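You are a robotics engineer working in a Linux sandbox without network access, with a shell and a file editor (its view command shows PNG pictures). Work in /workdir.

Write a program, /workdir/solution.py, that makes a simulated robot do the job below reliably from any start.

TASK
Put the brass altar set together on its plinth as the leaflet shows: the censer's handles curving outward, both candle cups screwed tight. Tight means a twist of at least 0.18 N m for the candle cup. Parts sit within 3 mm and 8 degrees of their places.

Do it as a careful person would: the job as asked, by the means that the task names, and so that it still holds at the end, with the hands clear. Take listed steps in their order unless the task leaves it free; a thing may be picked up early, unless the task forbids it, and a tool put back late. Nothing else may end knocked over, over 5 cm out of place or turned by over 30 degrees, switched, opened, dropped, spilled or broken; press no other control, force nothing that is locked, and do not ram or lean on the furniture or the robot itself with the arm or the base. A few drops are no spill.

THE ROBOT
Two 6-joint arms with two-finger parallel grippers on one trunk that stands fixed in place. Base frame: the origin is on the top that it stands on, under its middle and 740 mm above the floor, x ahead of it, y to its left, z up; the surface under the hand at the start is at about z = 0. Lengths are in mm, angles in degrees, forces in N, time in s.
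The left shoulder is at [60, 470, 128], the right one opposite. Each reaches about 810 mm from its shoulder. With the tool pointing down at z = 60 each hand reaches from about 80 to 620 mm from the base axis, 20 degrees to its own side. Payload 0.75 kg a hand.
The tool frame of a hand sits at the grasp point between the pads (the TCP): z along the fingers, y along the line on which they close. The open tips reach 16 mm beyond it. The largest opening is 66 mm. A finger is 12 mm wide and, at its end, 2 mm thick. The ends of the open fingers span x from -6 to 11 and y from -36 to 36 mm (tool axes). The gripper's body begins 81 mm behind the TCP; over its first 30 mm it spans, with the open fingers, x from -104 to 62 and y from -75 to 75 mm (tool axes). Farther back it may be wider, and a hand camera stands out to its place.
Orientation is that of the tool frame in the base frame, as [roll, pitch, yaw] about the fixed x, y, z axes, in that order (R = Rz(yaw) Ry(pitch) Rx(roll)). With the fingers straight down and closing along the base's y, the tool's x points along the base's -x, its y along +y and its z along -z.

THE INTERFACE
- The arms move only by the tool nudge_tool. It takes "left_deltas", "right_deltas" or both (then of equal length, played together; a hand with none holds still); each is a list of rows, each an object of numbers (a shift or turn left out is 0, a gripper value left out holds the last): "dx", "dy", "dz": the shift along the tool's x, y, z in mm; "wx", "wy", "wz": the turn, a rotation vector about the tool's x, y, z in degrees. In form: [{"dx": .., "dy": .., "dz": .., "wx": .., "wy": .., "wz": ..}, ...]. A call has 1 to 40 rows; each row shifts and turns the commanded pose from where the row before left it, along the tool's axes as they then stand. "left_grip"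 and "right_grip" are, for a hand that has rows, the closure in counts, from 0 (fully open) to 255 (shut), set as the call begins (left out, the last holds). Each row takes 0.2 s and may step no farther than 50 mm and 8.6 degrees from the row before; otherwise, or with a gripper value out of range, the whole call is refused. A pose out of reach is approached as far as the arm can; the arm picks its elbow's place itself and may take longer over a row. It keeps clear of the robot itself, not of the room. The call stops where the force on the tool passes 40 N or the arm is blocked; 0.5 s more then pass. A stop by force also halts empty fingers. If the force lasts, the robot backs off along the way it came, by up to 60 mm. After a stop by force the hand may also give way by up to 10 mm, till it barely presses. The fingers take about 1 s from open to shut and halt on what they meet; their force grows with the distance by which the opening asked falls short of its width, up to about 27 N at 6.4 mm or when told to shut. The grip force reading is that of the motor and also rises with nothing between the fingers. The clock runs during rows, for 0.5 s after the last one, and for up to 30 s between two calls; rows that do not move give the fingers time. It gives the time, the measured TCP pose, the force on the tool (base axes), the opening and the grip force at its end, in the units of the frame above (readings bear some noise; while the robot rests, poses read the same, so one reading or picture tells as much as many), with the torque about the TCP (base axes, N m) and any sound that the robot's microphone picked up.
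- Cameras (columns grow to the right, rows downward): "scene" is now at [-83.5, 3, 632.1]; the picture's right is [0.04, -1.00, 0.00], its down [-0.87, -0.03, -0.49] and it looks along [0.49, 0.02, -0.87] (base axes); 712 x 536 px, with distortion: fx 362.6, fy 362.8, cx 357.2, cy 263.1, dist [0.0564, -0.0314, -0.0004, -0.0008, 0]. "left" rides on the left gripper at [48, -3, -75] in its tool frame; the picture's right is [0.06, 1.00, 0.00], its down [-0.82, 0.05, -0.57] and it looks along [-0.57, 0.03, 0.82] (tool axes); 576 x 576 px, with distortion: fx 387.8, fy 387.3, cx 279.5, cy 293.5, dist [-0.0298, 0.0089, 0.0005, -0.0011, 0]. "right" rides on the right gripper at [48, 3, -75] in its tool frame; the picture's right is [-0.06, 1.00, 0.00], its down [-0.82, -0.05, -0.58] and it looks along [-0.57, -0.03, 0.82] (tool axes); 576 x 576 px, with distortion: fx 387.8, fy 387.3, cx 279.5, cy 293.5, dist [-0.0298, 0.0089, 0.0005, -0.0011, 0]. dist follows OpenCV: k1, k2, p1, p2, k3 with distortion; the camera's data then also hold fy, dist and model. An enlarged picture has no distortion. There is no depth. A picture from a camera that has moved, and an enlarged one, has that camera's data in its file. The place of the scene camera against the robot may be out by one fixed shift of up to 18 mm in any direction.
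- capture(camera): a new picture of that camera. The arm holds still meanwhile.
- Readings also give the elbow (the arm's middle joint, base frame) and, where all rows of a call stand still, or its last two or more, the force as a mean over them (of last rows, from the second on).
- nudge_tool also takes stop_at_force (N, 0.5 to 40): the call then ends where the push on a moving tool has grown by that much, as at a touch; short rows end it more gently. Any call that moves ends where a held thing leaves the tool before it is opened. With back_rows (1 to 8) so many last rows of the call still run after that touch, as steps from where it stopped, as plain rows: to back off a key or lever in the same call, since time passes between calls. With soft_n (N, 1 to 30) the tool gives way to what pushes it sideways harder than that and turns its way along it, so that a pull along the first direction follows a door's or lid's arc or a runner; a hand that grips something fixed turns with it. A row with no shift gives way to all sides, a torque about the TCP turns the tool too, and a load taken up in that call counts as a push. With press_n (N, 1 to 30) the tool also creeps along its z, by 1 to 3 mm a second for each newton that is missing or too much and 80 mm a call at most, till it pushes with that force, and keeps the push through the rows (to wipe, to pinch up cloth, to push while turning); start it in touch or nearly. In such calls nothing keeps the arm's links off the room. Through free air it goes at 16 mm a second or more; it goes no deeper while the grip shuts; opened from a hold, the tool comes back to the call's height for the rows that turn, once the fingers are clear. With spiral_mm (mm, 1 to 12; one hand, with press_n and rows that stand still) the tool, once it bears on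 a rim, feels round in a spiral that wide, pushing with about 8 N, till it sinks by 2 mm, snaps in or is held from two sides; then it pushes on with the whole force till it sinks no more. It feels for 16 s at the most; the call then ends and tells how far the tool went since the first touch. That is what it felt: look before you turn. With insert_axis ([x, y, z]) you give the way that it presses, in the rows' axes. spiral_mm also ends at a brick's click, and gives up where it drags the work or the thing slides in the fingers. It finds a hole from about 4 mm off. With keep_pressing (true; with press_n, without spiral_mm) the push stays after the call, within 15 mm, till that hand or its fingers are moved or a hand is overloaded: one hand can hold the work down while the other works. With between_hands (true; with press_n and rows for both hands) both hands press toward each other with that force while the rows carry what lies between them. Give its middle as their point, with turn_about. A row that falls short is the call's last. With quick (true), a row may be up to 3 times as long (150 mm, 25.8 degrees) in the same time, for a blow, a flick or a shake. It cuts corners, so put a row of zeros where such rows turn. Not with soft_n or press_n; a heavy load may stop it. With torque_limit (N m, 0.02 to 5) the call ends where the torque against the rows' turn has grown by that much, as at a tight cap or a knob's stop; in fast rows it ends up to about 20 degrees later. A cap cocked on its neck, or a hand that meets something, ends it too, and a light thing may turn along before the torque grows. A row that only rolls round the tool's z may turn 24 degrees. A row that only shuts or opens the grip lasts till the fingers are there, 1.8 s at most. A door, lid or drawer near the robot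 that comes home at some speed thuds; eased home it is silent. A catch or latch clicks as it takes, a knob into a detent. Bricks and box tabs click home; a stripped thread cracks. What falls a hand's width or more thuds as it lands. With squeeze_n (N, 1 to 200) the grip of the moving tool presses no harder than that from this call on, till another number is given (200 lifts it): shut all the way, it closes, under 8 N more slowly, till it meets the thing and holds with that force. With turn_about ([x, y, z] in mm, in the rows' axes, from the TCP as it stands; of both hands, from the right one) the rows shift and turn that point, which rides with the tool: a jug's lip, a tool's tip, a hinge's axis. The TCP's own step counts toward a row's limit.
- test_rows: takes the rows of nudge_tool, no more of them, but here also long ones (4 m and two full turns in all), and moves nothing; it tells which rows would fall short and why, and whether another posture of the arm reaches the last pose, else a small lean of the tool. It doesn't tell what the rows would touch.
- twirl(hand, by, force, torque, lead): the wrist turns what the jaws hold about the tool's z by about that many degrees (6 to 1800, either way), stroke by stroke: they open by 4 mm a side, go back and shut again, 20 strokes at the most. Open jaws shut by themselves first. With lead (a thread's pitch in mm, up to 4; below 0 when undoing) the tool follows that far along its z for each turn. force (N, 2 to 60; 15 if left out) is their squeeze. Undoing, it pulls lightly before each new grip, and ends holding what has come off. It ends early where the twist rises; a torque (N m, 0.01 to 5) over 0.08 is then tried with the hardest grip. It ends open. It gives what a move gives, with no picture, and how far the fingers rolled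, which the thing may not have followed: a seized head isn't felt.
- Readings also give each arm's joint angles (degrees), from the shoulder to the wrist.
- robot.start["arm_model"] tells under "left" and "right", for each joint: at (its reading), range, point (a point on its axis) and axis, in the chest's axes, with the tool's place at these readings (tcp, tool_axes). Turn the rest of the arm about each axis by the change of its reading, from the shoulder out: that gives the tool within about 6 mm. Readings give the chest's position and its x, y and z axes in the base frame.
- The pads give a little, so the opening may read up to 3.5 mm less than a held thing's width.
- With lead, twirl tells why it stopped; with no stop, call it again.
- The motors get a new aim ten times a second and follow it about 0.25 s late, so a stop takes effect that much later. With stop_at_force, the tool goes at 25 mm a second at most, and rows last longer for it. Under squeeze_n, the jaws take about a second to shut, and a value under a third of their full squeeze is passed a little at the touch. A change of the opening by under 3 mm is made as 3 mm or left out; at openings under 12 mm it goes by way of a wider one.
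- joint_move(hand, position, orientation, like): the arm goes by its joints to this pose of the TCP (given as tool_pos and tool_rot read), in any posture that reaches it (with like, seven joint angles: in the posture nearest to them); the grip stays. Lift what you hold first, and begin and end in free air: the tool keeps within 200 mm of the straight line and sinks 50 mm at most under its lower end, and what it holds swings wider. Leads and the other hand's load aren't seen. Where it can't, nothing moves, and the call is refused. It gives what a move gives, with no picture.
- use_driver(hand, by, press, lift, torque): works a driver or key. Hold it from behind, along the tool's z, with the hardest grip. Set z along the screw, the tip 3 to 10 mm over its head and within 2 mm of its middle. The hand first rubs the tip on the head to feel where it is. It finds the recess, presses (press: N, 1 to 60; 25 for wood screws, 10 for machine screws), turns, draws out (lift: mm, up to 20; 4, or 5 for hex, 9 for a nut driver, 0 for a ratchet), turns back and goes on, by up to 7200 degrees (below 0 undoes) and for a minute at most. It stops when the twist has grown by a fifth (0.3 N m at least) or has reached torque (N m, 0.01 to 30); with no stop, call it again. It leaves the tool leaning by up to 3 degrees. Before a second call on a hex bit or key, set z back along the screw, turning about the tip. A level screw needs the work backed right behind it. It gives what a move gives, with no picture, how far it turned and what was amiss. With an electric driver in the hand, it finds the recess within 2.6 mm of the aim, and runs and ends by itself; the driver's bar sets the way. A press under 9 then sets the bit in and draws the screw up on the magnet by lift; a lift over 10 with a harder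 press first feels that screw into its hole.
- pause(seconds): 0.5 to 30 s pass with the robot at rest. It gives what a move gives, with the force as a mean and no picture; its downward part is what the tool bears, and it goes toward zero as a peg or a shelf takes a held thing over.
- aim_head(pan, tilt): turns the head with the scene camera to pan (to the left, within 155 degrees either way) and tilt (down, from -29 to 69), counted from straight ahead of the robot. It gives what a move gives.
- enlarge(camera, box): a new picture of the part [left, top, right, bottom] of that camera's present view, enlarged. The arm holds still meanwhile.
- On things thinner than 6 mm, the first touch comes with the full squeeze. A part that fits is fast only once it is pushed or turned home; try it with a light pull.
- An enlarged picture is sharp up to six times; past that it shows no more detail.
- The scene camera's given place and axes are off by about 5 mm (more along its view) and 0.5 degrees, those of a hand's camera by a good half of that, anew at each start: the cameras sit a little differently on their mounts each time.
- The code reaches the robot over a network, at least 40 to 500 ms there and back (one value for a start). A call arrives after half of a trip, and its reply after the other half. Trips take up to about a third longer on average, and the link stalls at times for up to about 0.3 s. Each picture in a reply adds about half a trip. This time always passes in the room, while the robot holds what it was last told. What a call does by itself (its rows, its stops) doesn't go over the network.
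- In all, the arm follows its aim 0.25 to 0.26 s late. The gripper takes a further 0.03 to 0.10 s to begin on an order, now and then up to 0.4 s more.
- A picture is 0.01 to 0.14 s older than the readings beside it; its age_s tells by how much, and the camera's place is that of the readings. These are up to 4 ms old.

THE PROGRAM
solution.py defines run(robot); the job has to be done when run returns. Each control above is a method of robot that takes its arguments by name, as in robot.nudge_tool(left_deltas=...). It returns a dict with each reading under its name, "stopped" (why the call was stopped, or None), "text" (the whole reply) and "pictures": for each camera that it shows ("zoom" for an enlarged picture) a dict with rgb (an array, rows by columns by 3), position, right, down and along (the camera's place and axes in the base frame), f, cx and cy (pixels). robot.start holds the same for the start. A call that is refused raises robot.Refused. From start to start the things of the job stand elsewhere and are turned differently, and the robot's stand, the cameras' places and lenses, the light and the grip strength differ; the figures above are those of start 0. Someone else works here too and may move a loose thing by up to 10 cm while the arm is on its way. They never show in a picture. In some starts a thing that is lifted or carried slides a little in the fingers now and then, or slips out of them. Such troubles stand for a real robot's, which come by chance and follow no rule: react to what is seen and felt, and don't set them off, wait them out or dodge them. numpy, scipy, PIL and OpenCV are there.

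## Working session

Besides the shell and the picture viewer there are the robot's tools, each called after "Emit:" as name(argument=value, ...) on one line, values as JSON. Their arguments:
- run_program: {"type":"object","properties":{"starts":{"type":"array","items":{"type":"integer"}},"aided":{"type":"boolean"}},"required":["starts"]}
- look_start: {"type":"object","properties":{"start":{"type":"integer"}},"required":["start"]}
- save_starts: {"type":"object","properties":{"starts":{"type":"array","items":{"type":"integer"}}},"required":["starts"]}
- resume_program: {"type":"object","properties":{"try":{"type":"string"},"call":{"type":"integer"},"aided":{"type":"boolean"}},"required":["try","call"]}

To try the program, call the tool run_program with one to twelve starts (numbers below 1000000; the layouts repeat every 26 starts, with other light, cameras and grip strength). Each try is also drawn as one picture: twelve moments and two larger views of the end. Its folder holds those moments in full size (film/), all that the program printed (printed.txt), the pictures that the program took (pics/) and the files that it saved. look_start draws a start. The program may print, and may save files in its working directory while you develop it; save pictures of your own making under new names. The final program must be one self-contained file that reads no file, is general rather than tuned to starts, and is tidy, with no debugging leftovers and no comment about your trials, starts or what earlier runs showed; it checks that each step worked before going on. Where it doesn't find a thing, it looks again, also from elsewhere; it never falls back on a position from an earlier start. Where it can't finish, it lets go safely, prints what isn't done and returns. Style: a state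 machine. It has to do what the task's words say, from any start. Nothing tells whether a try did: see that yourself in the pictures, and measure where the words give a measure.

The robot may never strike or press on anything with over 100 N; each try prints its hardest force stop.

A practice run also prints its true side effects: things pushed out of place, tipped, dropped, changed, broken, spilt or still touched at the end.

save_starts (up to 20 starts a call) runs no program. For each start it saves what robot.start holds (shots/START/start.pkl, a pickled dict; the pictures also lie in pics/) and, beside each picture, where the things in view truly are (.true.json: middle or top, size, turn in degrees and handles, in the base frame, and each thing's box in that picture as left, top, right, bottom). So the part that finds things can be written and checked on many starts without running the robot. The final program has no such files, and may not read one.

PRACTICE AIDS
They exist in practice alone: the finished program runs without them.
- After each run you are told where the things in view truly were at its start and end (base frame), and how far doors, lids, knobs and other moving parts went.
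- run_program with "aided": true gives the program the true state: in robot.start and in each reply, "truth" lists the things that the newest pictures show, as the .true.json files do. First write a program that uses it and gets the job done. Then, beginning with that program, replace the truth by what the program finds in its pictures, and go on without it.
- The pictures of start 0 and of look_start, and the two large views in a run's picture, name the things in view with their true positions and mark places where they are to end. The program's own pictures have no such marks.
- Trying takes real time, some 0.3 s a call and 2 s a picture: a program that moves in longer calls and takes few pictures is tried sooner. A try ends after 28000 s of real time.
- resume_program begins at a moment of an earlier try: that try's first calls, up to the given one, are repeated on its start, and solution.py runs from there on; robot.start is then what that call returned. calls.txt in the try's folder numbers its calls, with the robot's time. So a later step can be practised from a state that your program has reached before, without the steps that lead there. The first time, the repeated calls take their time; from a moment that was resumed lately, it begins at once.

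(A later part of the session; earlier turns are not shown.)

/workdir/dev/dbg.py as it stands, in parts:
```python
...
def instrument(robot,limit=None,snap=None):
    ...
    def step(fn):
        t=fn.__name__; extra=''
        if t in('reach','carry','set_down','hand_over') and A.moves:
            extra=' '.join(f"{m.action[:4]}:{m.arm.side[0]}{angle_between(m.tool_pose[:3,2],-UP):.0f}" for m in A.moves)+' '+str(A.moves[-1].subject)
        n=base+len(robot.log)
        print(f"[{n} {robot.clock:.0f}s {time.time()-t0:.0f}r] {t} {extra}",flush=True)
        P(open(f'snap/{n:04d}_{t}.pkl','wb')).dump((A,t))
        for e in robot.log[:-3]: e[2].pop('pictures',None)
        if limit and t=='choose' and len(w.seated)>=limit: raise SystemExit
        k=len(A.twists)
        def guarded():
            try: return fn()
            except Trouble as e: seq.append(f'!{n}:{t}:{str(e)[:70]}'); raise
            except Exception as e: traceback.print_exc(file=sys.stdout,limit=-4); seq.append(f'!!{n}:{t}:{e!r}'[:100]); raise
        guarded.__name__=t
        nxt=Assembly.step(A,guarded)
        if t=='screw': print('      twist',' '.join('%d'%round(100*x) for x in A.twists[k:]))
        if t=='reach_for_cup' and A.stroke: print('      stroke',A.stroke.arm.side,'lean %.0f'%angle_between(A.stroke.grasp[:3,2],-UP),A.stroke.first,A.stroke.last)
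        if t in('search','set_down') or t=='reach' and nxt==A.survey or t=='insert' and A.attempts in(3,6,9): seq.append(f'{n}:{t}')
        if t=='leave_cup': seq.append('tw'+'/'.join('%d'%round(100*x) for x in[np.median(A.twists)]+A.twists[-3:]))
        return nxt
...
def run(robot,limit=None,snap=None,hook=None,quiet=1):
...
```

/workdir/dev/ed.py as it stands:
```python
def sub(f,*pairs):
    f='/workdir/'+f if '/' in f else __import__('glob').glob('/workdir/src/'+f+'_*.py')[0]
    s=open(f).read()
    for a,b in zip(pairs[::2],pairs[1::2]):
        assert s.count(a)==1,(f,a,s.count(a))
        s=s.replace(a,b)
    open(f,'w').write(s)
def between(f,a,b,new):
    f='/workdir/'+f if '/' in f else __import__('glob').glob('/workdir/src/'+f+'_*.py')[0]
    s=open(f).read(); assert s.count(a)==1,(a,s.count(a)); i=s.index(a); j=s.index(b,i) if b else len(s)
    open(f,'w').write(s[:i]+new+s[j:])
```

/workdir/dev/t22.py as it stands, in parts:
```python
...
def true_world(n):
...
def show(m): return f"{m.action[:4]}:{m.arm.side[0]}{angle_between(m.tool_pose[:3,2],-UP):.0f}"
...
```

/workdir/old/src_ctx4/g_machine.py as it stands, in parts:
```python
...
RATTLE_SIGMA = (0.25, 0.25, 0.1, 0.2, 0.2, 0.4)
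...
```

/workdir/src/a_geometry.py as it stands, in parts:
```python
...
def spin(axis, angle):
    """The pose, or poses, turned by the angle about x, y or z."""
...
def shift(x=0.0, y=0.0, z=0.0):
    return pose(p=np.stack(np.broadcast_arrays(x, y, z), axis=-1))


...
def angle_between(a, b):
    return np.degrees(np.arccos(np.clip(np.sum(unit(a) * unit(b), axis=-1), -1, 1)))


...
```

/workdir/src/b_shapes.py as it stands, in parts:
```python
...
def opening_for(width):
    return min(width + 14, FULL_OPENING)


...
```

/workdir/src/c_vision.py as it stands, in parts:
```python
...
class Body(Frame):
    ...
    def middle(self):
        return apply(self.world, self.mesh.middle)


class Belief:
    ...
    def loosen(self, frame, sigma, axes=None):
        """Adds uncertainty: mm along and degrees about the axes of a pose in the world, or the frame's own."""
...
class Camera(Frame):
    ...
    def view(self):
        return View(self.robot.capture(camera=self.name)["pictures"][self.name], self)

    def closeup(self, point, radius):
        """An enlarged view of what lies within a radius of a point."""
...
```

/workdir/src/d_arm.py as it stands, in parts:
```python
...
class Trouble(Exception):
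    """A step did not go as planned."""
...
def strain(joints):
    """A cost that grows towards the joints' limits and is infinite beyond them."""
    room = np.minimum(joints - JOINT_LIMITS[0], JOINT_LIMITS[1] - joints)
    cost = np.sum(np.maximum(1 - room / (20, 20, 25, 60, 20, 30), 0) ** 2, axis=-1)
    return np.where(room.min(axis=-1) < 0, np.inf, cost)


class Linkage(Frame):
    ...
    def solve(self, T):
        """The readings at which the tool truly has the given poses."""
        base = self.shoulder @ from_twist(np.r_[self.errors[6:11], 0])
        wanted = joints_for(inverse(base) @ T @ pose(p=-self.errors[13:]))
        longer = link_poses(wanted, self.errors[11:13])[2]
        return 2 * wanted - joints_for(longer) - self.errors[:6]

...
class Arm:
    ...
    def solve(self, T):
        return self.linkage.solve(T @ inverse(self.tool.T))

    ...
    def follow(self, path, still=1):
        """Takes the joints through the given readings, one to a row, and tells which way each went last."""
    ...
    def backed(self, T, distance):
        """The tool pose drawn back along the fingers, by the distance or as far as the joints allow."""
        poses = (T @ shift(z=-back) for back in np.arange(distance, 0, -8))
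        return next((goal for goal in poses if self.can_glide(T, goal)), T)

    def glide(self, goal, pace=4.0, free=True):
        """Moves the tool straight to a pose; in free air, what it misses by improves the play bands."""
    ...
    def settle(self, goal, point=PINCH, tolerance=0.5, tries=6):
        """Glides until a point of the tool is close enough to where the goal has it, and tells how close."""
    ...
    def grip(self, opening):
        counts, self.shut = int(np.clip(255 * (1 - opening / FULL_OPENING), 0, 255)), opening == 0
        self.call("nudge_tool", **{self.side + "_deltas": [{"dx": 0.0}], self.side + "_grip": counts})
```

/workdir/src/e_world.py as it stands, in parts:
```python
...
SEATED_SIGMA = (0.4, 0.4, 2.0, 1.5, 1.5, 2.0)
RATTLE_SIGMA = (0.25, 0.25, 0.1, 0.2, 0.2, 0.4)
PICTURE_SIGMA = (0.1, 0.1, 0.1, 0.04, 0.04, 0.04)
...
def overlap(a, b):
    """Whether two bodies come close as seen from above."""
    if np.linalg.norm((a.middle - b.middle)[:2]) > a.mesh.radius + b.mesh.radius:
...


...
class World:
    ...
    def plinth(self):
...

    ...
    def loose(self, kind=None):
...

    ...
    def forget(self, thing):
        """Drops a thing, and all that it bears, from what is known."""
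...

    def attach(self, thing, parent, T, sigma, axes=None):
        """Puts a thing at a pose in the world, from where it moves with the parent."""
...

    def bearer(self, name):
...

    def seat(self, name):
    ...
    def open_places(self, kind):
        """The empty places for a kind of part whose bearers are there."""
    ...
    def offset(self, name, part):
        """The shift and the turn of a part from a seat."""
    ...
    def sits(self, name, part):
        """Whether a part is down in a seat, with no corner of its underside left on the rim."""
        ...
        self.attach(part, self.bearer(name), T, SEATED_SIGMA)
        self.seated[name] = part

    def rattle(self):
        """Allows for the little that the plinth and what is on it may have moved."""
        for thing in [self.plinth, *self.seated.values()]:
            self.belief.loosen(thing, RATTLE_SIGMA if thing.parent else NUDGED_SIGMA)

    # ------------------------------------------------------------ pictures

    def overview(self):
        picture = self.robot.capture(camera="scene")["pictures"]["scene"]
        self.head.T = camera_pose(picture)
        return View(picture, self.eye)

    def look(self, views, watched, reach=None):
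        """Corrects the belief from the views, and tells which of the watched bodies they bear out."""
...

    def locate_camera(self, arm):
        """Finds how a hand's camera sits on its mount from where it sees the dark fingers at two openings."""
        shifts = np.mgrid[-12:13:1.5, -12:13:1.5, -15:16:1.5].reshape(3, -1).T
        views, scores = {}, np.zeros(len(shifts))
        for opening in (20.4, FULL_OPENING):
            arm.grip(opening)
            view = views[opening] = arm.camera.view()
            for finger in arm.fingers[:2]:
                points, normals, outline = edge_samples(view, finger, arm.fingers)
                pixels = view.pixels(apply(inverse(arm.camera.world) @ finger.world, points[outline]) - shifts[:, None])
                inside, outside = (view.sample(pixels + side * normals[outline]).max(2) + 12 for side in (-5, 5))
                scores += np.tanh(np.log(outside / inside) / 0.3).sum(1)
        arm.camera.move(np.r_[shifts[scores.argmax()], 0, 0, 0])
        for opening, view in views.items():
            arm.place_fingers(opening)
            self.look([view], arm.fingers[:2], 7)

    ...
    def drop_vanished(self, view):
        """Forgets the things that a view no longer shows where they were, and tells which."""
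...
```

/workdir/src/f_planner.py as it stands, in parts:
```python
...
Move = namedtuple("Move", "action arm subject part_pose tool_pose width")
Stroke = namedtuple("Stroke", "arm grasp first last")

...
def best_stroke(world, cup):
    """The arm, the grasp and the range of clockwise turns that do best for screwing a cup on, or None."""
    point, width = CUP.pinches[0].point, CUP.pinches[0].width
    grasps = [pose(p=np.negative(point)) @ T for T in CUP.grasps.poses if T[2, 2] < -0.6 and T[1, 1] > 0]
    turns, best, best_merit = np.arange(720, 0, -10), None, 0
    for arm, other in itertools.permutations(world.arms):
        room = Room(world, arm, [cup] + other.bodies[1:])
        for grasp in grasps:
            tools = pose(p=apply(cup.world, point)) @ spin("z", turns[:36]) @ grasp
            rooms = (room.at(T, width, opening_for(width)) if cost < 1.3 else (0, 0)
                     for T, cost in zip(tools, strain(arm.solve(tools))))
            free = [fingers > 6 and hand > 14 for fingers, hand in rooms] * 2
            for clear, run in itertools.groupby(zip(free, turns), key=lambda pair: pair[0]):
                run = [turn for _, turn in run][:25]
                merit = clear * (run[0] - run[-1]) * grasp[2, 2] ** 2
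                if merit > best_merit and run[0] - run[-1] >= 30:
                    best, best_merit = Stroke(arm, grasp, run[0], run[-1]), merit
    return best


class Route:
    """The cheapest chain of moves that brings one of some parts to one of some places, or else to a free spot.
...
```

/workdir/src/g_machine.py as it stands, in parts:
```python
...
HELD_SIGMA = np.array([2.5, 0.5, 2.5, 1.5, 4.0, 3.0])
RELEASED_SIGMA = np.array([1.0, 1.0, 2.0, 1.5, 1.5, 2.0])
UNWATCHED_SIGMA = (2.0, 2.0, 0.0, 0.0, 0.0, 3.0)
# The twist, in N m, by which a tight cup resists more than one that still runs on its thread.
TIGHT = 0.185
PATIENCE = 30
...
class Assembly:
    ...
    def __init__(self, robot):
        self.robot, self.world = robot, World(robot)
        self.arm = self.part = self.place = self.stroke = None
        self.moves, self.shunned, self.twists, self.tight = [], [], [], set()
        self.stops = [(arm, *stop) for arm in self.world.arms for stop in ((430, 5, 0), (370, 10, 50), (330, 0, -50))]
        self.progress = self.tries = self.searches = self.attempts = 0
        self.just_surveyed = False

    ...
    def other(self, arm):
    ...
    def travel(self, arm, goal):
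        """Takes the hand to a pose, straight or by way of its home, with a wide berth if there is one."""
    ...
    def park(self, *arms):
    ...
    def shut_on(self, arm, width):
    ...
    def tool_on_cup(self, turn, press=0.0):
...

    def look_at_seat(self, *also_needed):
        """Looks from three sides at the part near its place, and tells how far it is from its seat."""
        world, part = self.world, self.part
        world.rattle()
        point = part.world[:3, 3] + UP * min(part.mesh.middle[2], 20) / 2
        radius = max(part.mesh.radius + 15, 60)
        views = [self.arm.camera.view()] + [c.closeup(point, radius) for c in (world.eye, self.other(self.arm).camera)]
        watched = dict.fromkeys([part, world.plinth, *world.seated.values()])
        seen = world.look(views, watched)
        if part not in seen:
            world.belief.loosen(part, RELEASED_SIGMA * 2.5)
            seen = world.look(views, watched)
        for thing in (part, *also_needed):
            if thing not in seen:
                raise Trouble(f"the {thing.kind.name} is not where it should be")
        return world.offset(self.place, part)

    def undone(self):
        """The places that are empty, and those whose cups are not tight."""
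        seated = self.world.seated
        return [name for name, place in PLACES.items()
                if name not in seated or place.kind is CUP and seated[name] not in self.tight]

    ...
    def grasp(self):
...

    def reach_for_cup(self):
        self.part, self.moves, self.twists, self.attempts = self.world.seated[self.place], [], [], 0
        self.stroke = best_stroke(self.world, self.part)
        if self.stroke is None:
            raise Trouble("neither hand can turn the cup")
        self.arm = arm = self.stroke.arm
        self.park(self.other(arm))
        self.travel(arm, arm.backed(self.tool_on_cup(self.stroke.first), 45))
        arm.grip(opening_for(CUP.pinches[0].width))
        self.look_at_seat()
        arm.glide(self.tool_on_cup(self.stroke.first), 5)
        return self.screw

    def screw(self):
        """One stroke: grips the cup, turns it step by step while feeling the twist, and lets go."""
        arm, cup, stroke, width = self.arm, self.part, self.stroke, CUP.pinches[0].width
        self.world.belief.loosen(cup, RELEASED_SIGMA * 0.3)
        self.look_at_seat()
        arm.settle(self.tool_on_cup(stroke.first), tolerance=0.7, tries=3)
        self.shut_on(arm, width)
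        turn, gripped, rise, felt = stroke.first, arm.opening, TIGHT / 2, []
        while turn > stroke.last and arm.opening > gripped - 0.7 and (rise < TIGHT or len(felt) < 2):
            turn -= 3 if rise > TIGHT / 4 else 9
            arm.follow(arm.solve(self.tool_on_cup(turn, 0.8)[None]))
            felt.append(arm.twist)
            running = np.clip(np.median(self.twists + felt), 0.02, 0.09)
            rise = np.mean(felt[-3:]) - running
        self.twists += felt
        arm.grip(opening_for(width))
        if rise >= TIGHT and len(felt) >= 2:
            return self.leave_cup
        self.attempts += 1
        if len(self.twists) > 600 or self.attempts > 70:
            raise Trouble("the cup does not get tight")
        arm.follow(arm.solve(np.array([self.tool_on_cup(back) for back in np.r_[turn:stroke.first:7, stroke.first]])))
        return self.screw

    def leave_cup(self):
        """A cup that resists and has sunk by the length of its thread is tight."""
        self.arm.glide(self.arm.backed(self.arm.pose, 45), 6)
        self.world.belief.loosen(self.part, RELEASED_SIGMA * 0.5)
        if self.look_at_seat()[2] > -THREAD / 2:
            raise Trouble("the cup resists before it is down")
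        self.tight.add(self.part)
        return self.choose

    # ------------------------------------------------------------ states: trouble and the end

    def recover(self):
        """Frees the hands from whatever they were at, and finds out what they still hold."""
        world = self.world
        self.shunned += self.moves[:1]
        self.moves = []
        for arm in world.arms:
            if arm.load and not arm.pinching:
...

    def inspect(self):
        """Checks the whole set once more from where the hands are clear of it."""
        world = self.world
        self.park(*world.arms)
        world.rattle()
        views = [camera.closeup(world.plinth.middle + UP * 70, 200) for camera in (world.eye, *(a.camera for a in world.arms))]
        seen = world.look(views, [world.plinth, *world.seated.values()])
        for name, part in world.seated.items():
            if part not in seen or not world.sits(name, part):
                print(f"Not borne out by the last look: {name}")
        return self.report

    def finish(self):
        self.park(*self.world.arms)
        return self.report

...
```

```bash
cd /workdir/dev && cat > e2.py <<'E'
from ed import *
between('g','    def reach_for_cup(self):','    # ------------------------------------------------------------ states: trouble','''    def reach_for_cup(self):
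        self.part, self.moves, self.twists = self.world.seated[self.place], [], []
        self.attempts = self.hard_strokes = 0
        self.stroke = best_stroke(self.world, self.part)
        if self.stroke is None:
            raise Trouble("neither hand can turn the cup")
        self.arm = arm = self.stroke.arm
        self.park(self.other(arm))
        self.travel(arm, arm.backed(self.tool_on_cup(self.stroke.middle), 45))
        arm.grip(opening_for(CUP.pinches[0].width))
        self.look_at_seat()
        arm.glide(self.tool_on_cup(self.stroke.middle), 5)
        self.swing_round(self.stroke.middle, self.stroke.first)
        return self.screw

    def screw(self):
        """One stroke. The cup has to resist twice running, each time in a fresh grip."""
        arm, stroke, width = self.arm, self.stroke, CUP.pinches[0].width
        self.world.belief.loosen(self.part, RELEASED_SIGMA * 0.3)
        self.look_at_seat()
        arm.settle(self.tool_on_cup(stroke.first), tolerance=0.7, tries=3)
        self.shut_on(arm, width)
        turn, resisted = self.turn_cup()
        arm.grip(opening_for(width))
        self.hard_strokes = self.hard_strokes + 1 if resisted else self.hard_strokes * (stroke.first - turn < 25)
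        self.attempts += 1
        done = self.hard_strokes == 2
        self.swing_round(turn, stroke.middle if done else stroke.first)
        if not done and (len(self.twists) > 600 or self.attempts > 70):
            raise Trouble("the cup does not get tight")
        return self.leave_cup if done else self.screw

    def leave_cup(self):
        """A cup that resists and has sunk by the length of its thread is tight."""
        self.arm.glide(self.arm.backed(self.arm.pose, 45), 6)
        self.world.belief.loosen(self.part, RELEASED_SIGMA * 0.5)
        if self.look_at_seat()[2] > -THREAD * 0.65:
            raise Trouble("the cup resists before it is down")
        self.tight.add(self.part)
        return self.choose

''')
between('g','    def look_at_seat(self','    def undone(self):','''    def swing_round(self, start, end):
        """Turns the open hand about the cup."""
        turns = np.linspace(start, end, 2 + int(abs(end - start) / 7))
        self.arm.follow(self.arm.solve(np.array([self.tool_on_cup(turn) for turn in turns])))

    def turn_cup(self):
        """Turns the gripped cup step by step while feeling the twist: how far it got, and whether the cup resisted.

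        The stroke also ends where a high twist has lasted for long, before the pads can slide off."""
        arm, stroke = self.arm, self.stroke
        turn, gripped, felt, rises = stroke.first, arm.opening, [], []
        while turn > stroke.last and arm.opening > gripped - 1:
            turn -= 3 if len(felt) < 3 or rises[-1] > TIGHT / 4 else 9
            arm.follow(arm.solve(self.tool_on_cup(turn, 0.8)[None]))
            felt.append(arm.twist)
            self.twists.append(arm.twist)
            rises.append(np.mean(felt[1:][-3:] or felt) - np.clip(np.median(self.twists), 0.03, 0.09))
            if len(felt) > 2 and rises[-1] >= TIGHT or len(felt) > 7 and min(rises[-8:]) > 0.6 * TIGHT:
                return turn, True
        return turn, False

    def look_at_seat(self, *also_needed):
        """Looks from three sides at the part near its place, and tells how far it is from its seat."""
        world, part = self.world, self.part
        point = part.world[:3, 3] + UP * min(part.mesh.middle[2], 20) / 2
        radius = max(part.mesh.radius + 15, 60)
        cameras = (world.eye, self.other(self.arm).camera)
        seen = world.look_at_set([self.arm.camera.view()] + [camera.closeup(point, radius) for camera in cameras], [part])
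        for thing in (part, *also_needed):
            if thing not in seen:
                raise Trouble(f"the {thing.kind.name} is not where it should be")
        return world.offset(self.place, part)

''')
between('g','    def inspect(self):','    def finish(self):','''    def inspect(self):
        """Checks the whole set once more with the hands clear of it; what has left its seat is done again."""
        world = self.world
        self.park(*world.arms)
        cameras = (world.eye, *(arm.camera for arm in world.arms))
        views = [camera.closeup(world.plinth.middle + UP * 70, 200) for camera in cameras]
        topmost = {name: part for name, part in world.seated.items() if part.kind in (LID, HANDLE, CUP)}
        seen = world.look_at_set(views, topmost.values())
        for part in [part for name, part in topmost.items() if part in seen and not world.sits(name, part)]:
            world.forget(part)
        world.drop_vanished(views[0])
        return self.survey if self.undone() and self.tries < PATIENCE else self.report

''')
sub('g','RELEASED_SIGMA = np.array([1.0, 1.0, 2.0, 1.5, 1.5, 2.0])\n','','self.searches = self.attempts = 0','self.searches = self.attempts = self.hard_strokes = 0')
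between('e','    def rattle(self):','    # ------------------------------------------------------------ pictures','')
sub('e','RATTLE_SIGMA = (0.25','RELEASED_SIGMA = np.array([1.0, 1.0, 2.0, 1.5, 1.5, 2.0])\nRATTLE_SIGMA = (0.25',
'''    def locate_camera(self, arm):''','''    def look_at_set(self, views, parts):
        """Looks at the plinth, what is on it and some parts, which are sought more widely if they are not seen."""
        for thing in [self.plinth, *self.seated.values()]:
            self.belief.loosen(thing, RATTLE_SIGMA if thing.parent else NUDGED_SIGMA)
        watched = dict.fromkeys([*parts, self.plinth, *self.seated.values()])
        seen = self.look(views, watched)
        missed = [part for part in parts if part not in seen]
        for part in missed:
            self.belief.loosen(part, RELEASED_SIGMA * 2.5)
        return self.look(views, watched) if missed else seen

    def locate_camera(self, arm):''')
sub('f','"arm grasp first last"','"arm grasp first middle last"',
'''                merit = clear * (run[0] - run[-1]) * grasp[2, 2] ** 2
                if merit > best_merit and run[0] - run[-1] >= 30:
                    best, best_merit = Stroke(arm, grasp, run[0], run[-1]), merit
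''','''                merit, middle = clear * (run[0] - run[-1]) * grasp[2, 2] ** 2, run[len(run) // 2]
                entry = arm.solve(tools[(720 - middle) // 10 % 36] @ shift(z=-45))
                if merit > best_merit and run[0] - run[-1] >= 30 and np.isfinite(strain(entry)):
                    best, best_merit = Stroke(arm, grasp, run[0], middle, run[-1]), merit
''')
sub('dev/dbg.py',"if t=='leave_cup': seq.append('tw'+'/'.join('%d'%round(100*x) for x in[np.median(A.twists)]+A.twists[-3:]))","if t=='screw' and A.hard_strokes: seq.append('tw'+'/'.join('%d'%round(100*x) for x in A.twists[max(k,len(A.twists)-4):]))")
E
python e2.py && python lint.py x | cut -c1-200; cat t23.py | head -20; python t23.py 2>&1 | cut -c1-100 | tail -30
```

```text
undefined set()
no attr set()
unused [] []
long ['    bent_bar([((5.7, 16), (-5.7, 16)), (', '    "brass", lathe([(3.2, 12), (3.2, 1.1', 'UPPER_LINK = Mesh("black", stack([(z, -3', '                                     .as', '            found
"""Offline: the stroke planner on every layout, and the blind way home."""
from t22 import *
for n in range(26):
    w=true_world(n); out=[]
    s,_=shot(n)
    for a in w.arms:
        j=joints_for(inverse(a.shoulder)@a.read_pose(s)); T=a.linkage.poses(j)[2]; R=Room(w,a)
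        P=a.linkage.poses(a.sweep([j,*a.line(T,home_of(a),100)],30))[2]; out.append('%.0f'%min(R.in_transit(p) for p in P))
    for name,p in PLACES.items():
        part=w.loose(p.kind)[0]; w.attach(part,w.bearer(name),w.seat(name),[.3]*6); w.seated[name]=part
    for name in('first cup','second cup'):
        t=time.time(); k=best_stroke(w,w.seated[name])
        out.append(f"{w.seated[name].middle[:2].round()} "+(f"{k.arm.side[0]} lean {angle_between(k.grasp[:3,2],-UP):.0f} sweep {k.first-k.last}" if k else 'NONE'))
    print(n,*out)
0 25 25 [420. 235.] l lean 0 sweep 240 [420. -35.] r lean 20 sweep 140
1 25 25 [431. 196.] l lean 0 sweep 240 [435. -74.] r lean 10 sweep 160
2 25 25 [420. 235.] l lean 0 sweep 240 [420. -35.] r lean 20 sweep 140
3 25 25 [401. 270.] l lean 0 sweep 240 [405.   0.] l lean 30 sweep 130
4 25 25 [452. 232.] l lean 0 sweep 240 [456. -38.] r lean 30 sweep 120
5 25 25 [426. 257.] l lean 0 sweep 240 [412. -13.] r lean 30 sweep 130
6 25 25 [353. 256.] l lean 0 sweep 240 [335. -14.] r lean 10 sweep 200
7 25 25 [276. 267.] l lean 0 sweep 240 [308.  -1.] r lean 10 sweep 210
8 25 25 [421. -16.] r lean 30 sweep 130 [425. 254.] l lean 0 sweep 240
9 25 25 [447. 260.] l lean 0 sweep 240 [465. -10.] r lean 30 sweep 90
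10 25 25 [425. 224.] l lean 0 sweep 240 [425. -46.] r lean 20 sweep 140
11 25 25 [395. 226.] l lean 0 sweep 240 [381. -44.] r lean 10 sweep 200
12 25 25 [452. 212.] l lean 0 sweep 240 [456. -58.] r lean 20 sweep 120
13 25 25 [364. 294.] l lean 0 sweep 240 [350.  24.] l lean 10 sweep 210
14 25 25 [425. 232.] l lean 0 sweep 240 [421. -38.] r lean 20 sweep 140
15 25 25 [388. 254.] l lean 0 sweep 240 [374. -16.] r lean 20 sweep 150
16 25 25 [413. 152.] l lean 0 sweep 240 [ 423. -118.] r lean 0 sweep 240
17 25 25 [405. 247.] l lean 0 sweep 240 [409. -23.] r lean 20 sweep 130
18 25 25 [373. 253.] l lean 0 sweep 240 [349. -15.] r lean 10 sweep 180
19 25 25 [397. 186.] l lean 0 sweep 240 [383. -84.] r lean 0 sweep 240
20 25 25 [418. 232.] l lean 0 sweep 240 [418. -38.] r lean 20 sweep 140
21 25 25 [468. 203.] l lean 0 sweep 240 [450. -67.] r lean 20 sweep 140
22 25 25 [411. 270.] l lean 0 sweep 240 [397.   0.] l lean 30 sweep 130
23 25 25 [413. 292.] l lean 0 sweep 240 [385.  24.] l lean 20 sweep 150
24 25 25 [474. 229.] l lean 0 sweep 240 [436. -39.] r lean 20 sweep 120
25 25 25 [370. 185.] l lean 0 sweep 240 [370. -85.] r lean 0 sweep 240
```

```bash
cd /workdir/dev && cat > t37.py <<'E'
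"""Offline: routes for parts that have fallen."""
from t22 import *
rng=np.random.default_rng(0)
for kind in [k for k in PARTS if not sys.argv[1:] or k.name.split()[-1] in sys.argv[1:]]:
  for i,rest in enumerate(kind.fallen):
    out=[]
    for n in (0,7,9,13):
        w=true_world(n)
        for name,p in PLACES.items():
            if PARTS.index(p.kind)<PARTS.index(kind):
                part=w.loose(p.kind)[0]; w.attach(part,w.bearer(name),w.seat(name),[.3]*6); w.seated[name]=part
        part=w.loose(kind)[0]
        for _ in range(200):
            part.T=shift(rng.uniform(150,450),rng.uniform(-330,380))@spin('z',rng.uniform(0,360))@rest
            if not any(overlap(part,o) for o in w.things if o is not part): break
        t=time.time(); R=Route(w,[part],w.open_places(kind)); out.append(f"{R.cost:.0f} {time.time()-t:.0f}s "+' '.join(m.action[0]+show(m)[5:] for m in R.moves))
    print(kind.name,i,'tilt %.0f'%angle_between(rest[:3,2],UP),' | '.join(out),flush=True)
E
nohup python t37.py > /tmp/fallen.txt 2>&1 &
```

```text
(no output)
```

Emit:
run_program(starts=[30,37,42,44,46,28])

```text
start 30: the program ran to its end; ended at 1681 s after 1260 calls; force stops 0; side effects: none; picture: runs/019_start30/film.png
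truly, at the start (base frame, mm): altar plinth middle [454.0, 97.0, 15.0], turned -89.0 degrees; censer stand middle [290.0, 242.0, 19.0], turned -118.0 degrees; censer bowl middle [301.0, 112.0, 36.0], turned -89.0 degrees; censer lid middle [510.0, 467.0, 31.0], turned 155.0 degrees; censer handle middle [543.0, -173.0, 6.0], turned -68.0 degrees; candlestick foot middle [173.0, 54.0, 55.0], turned 165.0 degrees; candlestick stem middle [448.0, 355.0, 28.0], turned 175.0 degrees; drip dish middle [193.0, 326.0, 8.0], turned -23.0 degrees; censer handle middle [376.0, -159.0, 12.0], turned -14.0 degrees; candlestick foot middle [283.0, -199.0, 55.0], turned -11.0 degrees; candlestick stem middle [209.0, -23.0, 28.0], turned -126.0 degrees; drip dish middle [650.0, -171.0, 8.0], turned -104.0 degrees; candle cup middle [349.0, 530.0, 13.0], turned -26.0 degrees; candle cup middle [482.0, -362.0, 13.0], turned 47.0 degrees; handle block middle [406.0, -183.0, 12.0], turned -90.0 degrees
truly, at the end (base frame, mm): altar plinth middle [454.0, 98.0, 15.0], turned -89.0 degrees; censer stand middle [454.0, 98.0, 43.0], turned -89.0 degrees; censer bowl middle [453.0, 98.0, 86.0], turned 91.0 degrees; censer lid middle [453.0, 98.0, 146.0], turned 91.0 degrees; censer handle middle [452.0, 168.0, 122.0], turned 91.0 degrees; candlestick foot middle [452.0, 233.0, 79.0], turned -90.0 degrees; candlestick stem middle [451.0, 233.0, 86.0], turned 51.0 degrees; drip dish middle [451.0, 233.0, 122.0], turned -112.0 degrees; censer handle middle [455.0, 27.0, 122.0], turned -89.0 degrees; candlestick foot middle [456.0, -37.0, 79.0], turned -90.0 degrees; candlestick stem middle [456.0, -37.0, 86.0], turned 125.0 degrees; drip dish middle [456.0, -37.0, 122.0], turned -137.0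 degrees; candle cup middle [452.0, 233.0, 140.0], turned 62.0 degrees; candle cup middle [456.0, -37.0, 140.0], turned 176.0 degrees; handle block middle [406.0, -183.0, 12.0], turned -91.0 degrees
299:set_down; !577:insert:the candle cup is not where it should be; tw15/21/27/26; tw-5/33/39/43; tw21/19/21/29; tw35/46/33
The altar set is together.

start 37: the program ran to its end; ended at 1959 s after 1209 calls; force stops 0; side effects: none; picture: runs/019_start37/film.png
truly, at the start (base frame, mm): altar plinth middle [388.0, 91.0, 15.0], turned -93.0 degrees; censer stand middle [265.0, 473.0, 19.0], turned -63.0 degrees; censer bowl middle [241.0, -2.0, 36.0], turned -101.0 degrees; censer lid middle [170.0, 327.0, 31.0], turned 138.0 degrees; censer handle middle [514.0, -72.0, 6.0], turned 126.0 degrees; candlestick foot middle [307.0, 371.0, 55.0], turned -122.0 degrees; candlestick stem middle [420.0, 398.0, 28.0], turned 34.0 degrees; drip dish middle [542.0, 455.0, 8.0], turned 93.0 degrees; censer handle middle [447.0, -229.0, 16.0], turned 102.0 degrees; candlestick foot middle [601.0, -261.0, 55.0], turned 22.0 degrees; candlestick stem middle [360.0, -254.0, 28.0], turned -146.0 degrees; drip dish middle [312.0, -175.0, 8.0], turned 24.0 degrees; candle cup middle [261.0, 283.0, 13.0], turned 105.0 degrees; candle cup middle [176.0, -134.0, 13.0], turned 20.0 degrees; handle block middle [456.0, -231.0, 12.0], turned -91.0 degrees; altar set leaflet middle [665.0, 113.0, 133.0], turned -91.0 degrees
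truly, at the end (base frame, mm): altar plinth middle [388.0, 91.0, 15.0], turned -94.0 degrees; censer stand middle [388.0, 91.0, 43.0], turned 86.0 degrees; censer bowl middle [388.0, 92.0, 86.0], turned 86.0 degrees; censer lid middle [388.0, 91.0, 146.0], turned -94.0 degrees; censer handle middle [393.0, 162.0, 122.0], turned 86.0 degrees; candlestick foot middle [396.0, 226.0, 79.0], turned 175.0 degrees; candlestick stem middle [397.0, 225.0, 86.0], turned -35.0 degrees; drip dish middle [397.0, 226.0, 122.0], turned -91.0 degrees; censer handle middle [383.0, 21.0, 122.0], turned -94.0 degrees; candlestick foot middle [380.0, -44.0, 79.0], turned 85.0 degrees; candlestick stem middle [380.0, -43.0, 86.0], turned -13.0 degrees; drip dish middle [380.0, -43.0, 122.0], turned -57.0 degrees; candle cup middle [396.0, 226.0, 140.0], turned 169.0 degrees; candle cup middle [380.0, -44.0, 140.0], turned -129.0 degrees; handle block middle [457.0, -230.0, 12.0], turned -91.0 degrees
145:reach; 305:set_down; 607:insert; tw12/24/24/31; tw33/45/50; tw30/36/27; tw49/43/37
The altar set is together.

start 42: the program ran to its end; ended at 1966 s after 1257 calls; force stops 0; side effects: none; picture: runs/019_start42/film.png
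truly, at the start (base frame, mm): altar plinth middle [418.0, 17.0, 15.0], turned -88.0 degrees; censer stand middle [267.0, 213.0, 19.0], turned -108.0 degrees; censer bowl middle [266.0, -8.0, 36.0], turned 79.0 degrees; censer lid middle [496.0, 328.0, 31.0], turned 166.0 degrees; censer handle middle [281.0, -195.0, 6.0], turned -133.0 degrees; candlestick foot middle [91.0, 162.0, 55.0], turned -121.0 degrees; candlestick stem middle [183.0, 24.0, 28.0], turned 140.0 degrees; drip dish middle [199.0, 375.0, 8.0], turned 45.0 degrees; censer handle middle [667.0, -280.0, 6.0], turned -136.0 degrees; candlestick foot middle [538.0, -409.0, 55.0], turned -138.0 degrees; candlestick stem middle [162.0, -28.0, 28.0], turned 165.0 degrees; drip dish middle [295.0, -394.0, 8.0], turned -100.0 degrees; candle cup middle [308.0, 365.0, 13.0], turned 179.0 degrees; candle cup middle [139.0, -192.0, 13.0], turned 148.0 degrees; altar set leaflet middle [637.0, 8.0, 133.0], turned -87.0 degrees; handle block middle [465.0, -280.0, 12.0], turned -90.0 degrees
truly, at the end (base frame, mm): altar plinth middle [418.0, 17.0, 15.0], turned -88.0 degrees; censer stand middle [418.0, 17.0, 43.0], turned -88.0 degrees; censer bowl middle [418.0, 17.0, 86.0], turned 92.0 degrees; censer lid middle [417.0, 17.0, 146.0], turned 92.0 degrees; censer handle middle [415.0, 87.0, 122.0], turned 92.0 degrees; candlestick foot middle [414.0, 152.0, 79.0], turned -89.0 degrees; candlestick stem middle [413.0, 152.0, 86.0], turned 20.0 degrees; drip dish middle [413.0, 152.0, 122.0], turned 135.0 degrees; censer handle middle [420.0, -54.0, 122.0], turned -88.0 degrees; candlestick foot middle [422.0, -118.0, 79.0], turned 91.0 degrees; candlestick stem middle [422.0, -118.0, 86.0], turned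 99.0 degrees; drip dish middle [422.0, -118.0, 122.0], turned -172.0 degrees; candle cup middle [414.0, 152.0, 140.0], turned -167.0 degrees; candle cup middle [422.0, -118.0, 140.0], turned -93.0 degrees; handle block middle [465.0, -280.0, 12.0], turned -90.0 degrees
310:search; 317:search; 326:search; 332:search; 341:search; 349:search; 356:search; 363:search; 370:search; 377:search; 384:search; 391:search; 396:search; 401:search; 406:search; 420:set_down; tw1/27/25/31; tw34/42/48; tw5/27/30/33; tw37/40/37
The altar set is together.

start 44: the program ran to its end; ended at 2810 s after 1586 calls; force stops 7, the hardest at 49 N; side effects: none; picture: runs/019_start44/film.png
truly, at the start (base frame, mm): altar plinth middle [361.0, 119.0, 15.0], turned -95.0 degrees; censer stand middle [180.0, 266.0, 19.0], turned 123.0 degrees; censer bowl middle [196.0, 101.0, 36.0], turned -93.0 degrees; censer lid middle [397.0, 457.0, 31.0], turned 134.0 degrees; censer handle middle [118.0, -266.0, 6.0], turned -145.0 degrees; candlestick foot middle [201.0, 480.0, 55.0], turned -4.0 degrees; candlestick stem middle [62.0, 155.0, 28.0], turned 142.0 degrees; drip dish middle [-49.0, 182.0, 8.0], turned -64.0 degrees; censer handle middle [224.0, -53.0, 6.0], turned -22.0 degrees; candlestick foot middle [9.0, -180.0, 55.0], turned 97.0 degrees; candlestick stem middle [134.0, -57.0, 28.0], turned 105.0 degrees; drip dish middle [333.0, -296.0, 8.0], turned 37.0 degrees; candle cup middle [74.0, 340.0, 13.0], turned -16.0 degrees; candle cup middle [268.0, -177.0, 13.0], turned -56.0 degrees; handle block middle [365.0, -180.0, 12.0], turned -90.0 degrees
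truly, at the end (base frame, mm): altar plinth middle [361.0, 119.0, 15.0], turned -95.0 degrees; censer stand middle [361.0, 119.0, 43.0], turned 85.0 degrees; censer bowl middle [361.0, 119.0, 86.0], turned -94.0 degrees; censer lid middle [361.0, 119.0, 146.0], turned 86.0 degrees; censer handle middle [366.0, 189.0, 122.0], turned 86.0 degrees; candlestick foot middle [373.0, 253.0, 79.0], turned -6.0 degrees; candlestick stem middle [373.0, 253.0, 86.0], turned 14.0 degrees; drip dish middle [373.0, 254.0, 122.0], turned 130.0 degrees; censer handle middle [356.0, 48.0, 122.0], turned -94.0 degrees; candlestick foot middle [350.0, -16.0, 79.0], turned -6.0 degrees; candlestick stem middle [350.0, -15.0, 86.0], turned -12.0 degrees; drip dish middle [349.0, -16.0, 122.0], turned -9.0 degrees; candle cup middle [373.0, 253.0, 140.0], turned 43.0 degrees; candle cup middle [350.0, -16.0, 140.0], turned -95.0 degrees; handle block middle [365.0, -180.0, 12.0], turned -90.0 degrees
125:reach; !290:grasp:the right arm was stopped: stopped in row 7 (right hand): the force on; !302:grasp:the right arm was stopped: stopped in row 7 (right hand): the force on; !314:grasp:the right arm was stopped: stopped in row 2 (right hand): the force on; !327:grasp:the right arm was stopped: stopped in row 7 (right hand): the force on; !339:grasp:the right arm was stopped: stopped in row 7 (right hand): the force on; !351:grasp:the right arm was stopped: stopped in row 7 (right hand): the force on; !363:grasp:the right arm was stopped: stopped in row 7 (right hand): the force on; 380:set_down; tw22/19/27/23; tw6/2/36/37; !929:grasp:the left arm has not followed its way; !943:grasp:the left arm has not followed its way; !955:grasp:the left arm has not followed its way; 977:set_down; 1057:insert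; 1119:insert; 1215:insert; 1297:insert; tw22/27/32; tw38/43/45
The altar set is together.

start 46: the program ran to its end; ended at 1731 s after 1200 calls; force stops 0; side effects: none; picture: runs/019_start46/film.png
truly, at the start (base frame, mm): altar plinth middle [418.0, 97.0, 15.0], turned -90.0 degrees; censer stand middle [189.0, 182.0, 19.0], turned -32.0 degrees; censer bowl middle [249.0, -152.0, 36.0], turned 0.0 degrees; censer lid middle [548.0, 399.0, 31.0], turned -17.0 degrees; censer handle middle [492.0, -225.0, 16.0], turned -40.0 degrees; candlestick foot middle [199.0, 436.0, 55.0], turned -30.0 degrees; candlestick stem middle [289.0, 386.0, 28.0], turned 18.0 degrees; drip dish middle [415.0, 347.0, 8.0], turned 124.0 degrees; censer handle middle [524.0, -147.0, 6.0], turned 170.0 degrees; candlestick foot middle [391.0, -209.0, 55.0], turned -86.0 degrees; candlestick stem middle [135.0, -108.0, 28.0], turned -171.0 degrees; drip dish middle [386.0, -310.0, 8.0], turned 67.0 degrees; candle cup middle [357.0, 461.0, 13.0], turned -173.0 degrees; candle cup middle [305.0, 111.0, 13.0], turned 42.0 degrees; handle block middle [465.0, -180.0, 12.0], turned -90.0 degrees
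truly, at the end (base frame, mm): altar plinth middle [418.0, 97.0, 15.0], turned -90.0 degrees; censer stand middle [418.0, 96.0, 43.0], turned 90.0 degrees; censer bowl middle [418.0, 96.0, 86.0], turned 91.0 degrees; censer lid middle [418.0, 96.0, 146.0], turned -89.0 degrees; censer handle middle [419.0, 26.0, 122.0], turned -89.0 degrees; candlestick foot middle [418.0, 232.0, 79.0], turned -92.0 degrees; candlestick stem middle [418.0, 232.0, 86.0], turned -99.0 degrees; drip dish middle [419.0, 232.0, 122.0], turned 168.0 degrees; censer handle middle [416.0, 167.0, 122.0], turned 91.0 degrees; candlestick foot middle [417.0, -38.0, 79.0], turned 178.0 degrees; candlestick stem middle [417.0, -38.0, 86.0], turned -134.0 degrees; drip dish middle [417.0, -38.0, 122.0], turned -73.0 degrees; candle cup middle [418.0, 232.0, 140.0], turned 105.0 degrees; candle cup middle [417.0, -38.0, 140.0], turned -122.0 degrees; handle block middle [465.0, -180.0, 12.0], turned -90.0 degrees
302:set_down; tw16/24/29/34; tw35/39/31; tw9/19/26/27; tw13/12/2/32; tw32/34/35
The altar set is together.

start 28: the program ran to its end; ended at 1217 s after 889 calls; force stops 0; side effects: none; picture: runs/019_start28/film.png
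truly, at the start (base frame, mm): altar plinth middle [420.0, 100.0, 15.0], turned -90.0 degrees; censer stand middle [227.0, 250.0, 19.0], turned 20.0 degrees; censer bowl middle [252.0, 11.0, 36.0], turned -97.0 degrees; censer lid middle [443.0, 525.0, 31.0], turned -176.0 degrees; censer handle middle [593.0, -200.0, 6.0], turned -56.0 degrees; candlestick foot middle [336.0, 421.0, 55.0], turned -103.0 degrees; candlestick stem middle [365.0, 346.0, 28.0], turned 128.0 degrees; drip dish middle [227.0, 376.0, 8.0], turned 13.0 degrees; censer handle middle [508.0, 13.0, 6.0], turned 157.0 degrees; candlestick foot middle [375.0, -245.0, 55.0], turned 3.0 degrees; candlestick stem middle [317.0, -165.0, 28.0], turned 120.0 degrees; drip dish middle [240.0, -343.0, 8.0], turned 48.0 degrees; candle cup middle [444.0, 328.0, 13.0], turned -166.0 degrees; candle cup middle [102.0, -160.0, 13.0], turned 144.0 degrees; handle block middle [465.0, -180.0, 12.0], turned -90.0 degrees; altar set leaflet middle [661.0, 121.0, 133.0], turned -88.0 degrees
truly, at the end (base frame, mm): altar plinth middle [420.0, 100.0, 15.0], turned -90.0 degrees; censer stand middle [420.0, 99.0, 43.0], turned 90.0 degrees; censer bowl middle [420.0, 99.0, 86.0], turned -91.0 degrees; censer lid middle [419.0, 98.0, 146.0], turned 89.0 degrees; censer handle middle [418.0, 29.0, 122.0], turned -91.0 degrees; candlestick foot middle [419.0, 235.0, 79.0], turned 180.0 degrees; candlestick stem middle [419.0, 235.0, 86.0], turned 66.0 degrees; drip dish middle [419.0, 236.0, 122.0], turned 134.0 degrees; censer handle middle [422.0, 170.0, 122.0], turned 89.0 degrees; candlestick foot middle [420.0, -40.0, 82.0], turned -179.0 degrees; candlestick stem middle [420.0, -38.0, 89.0], turned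 -84.0 degrees; drip dish middle [420.0, -33.0, 125.0], turned -100.0 degrees; candle cup middle [444.0, 328.0, 13.0], turned -166.0 degrees; candle cup middle [420.0, -30.0, 143.0], turned -63.0 degrees; handle block middle [465.0, -180.0, 12.0], turned -90.0 degrees
56:set_down; 322:reach; !850:screw:the fingers have not closed on the candle cup; !861:reach_for_cup:neither hand can turn the cup; !863:reach_for_cup:neither hand can turn the cup; !865:reach_for_cup:neither hand can turn the cup; !867:reach_for_cup:neither hand can turn the cup; !869:reach_for_cup:neither hand can turn the cup; !871:reach_for_cup:neither hand can turn the cup; !873:reach_for_cup:neither hand can turn the cup; !875:reach_for_cup:neither hand can turn the cup; !877:reach_for_cup:neither hand can turn the cup; !879:reach_for_cup:neither hand can turn the cup; !881:reach_for_cup:neither hand can turn the cup; !883:reach_for_cup:neither hand can turn the cup; !885:reach_for_cup:neither hand can turn the cup; !887:reach_for_cup:neither hand can turn the cup
Not done: first cup, second cup
```

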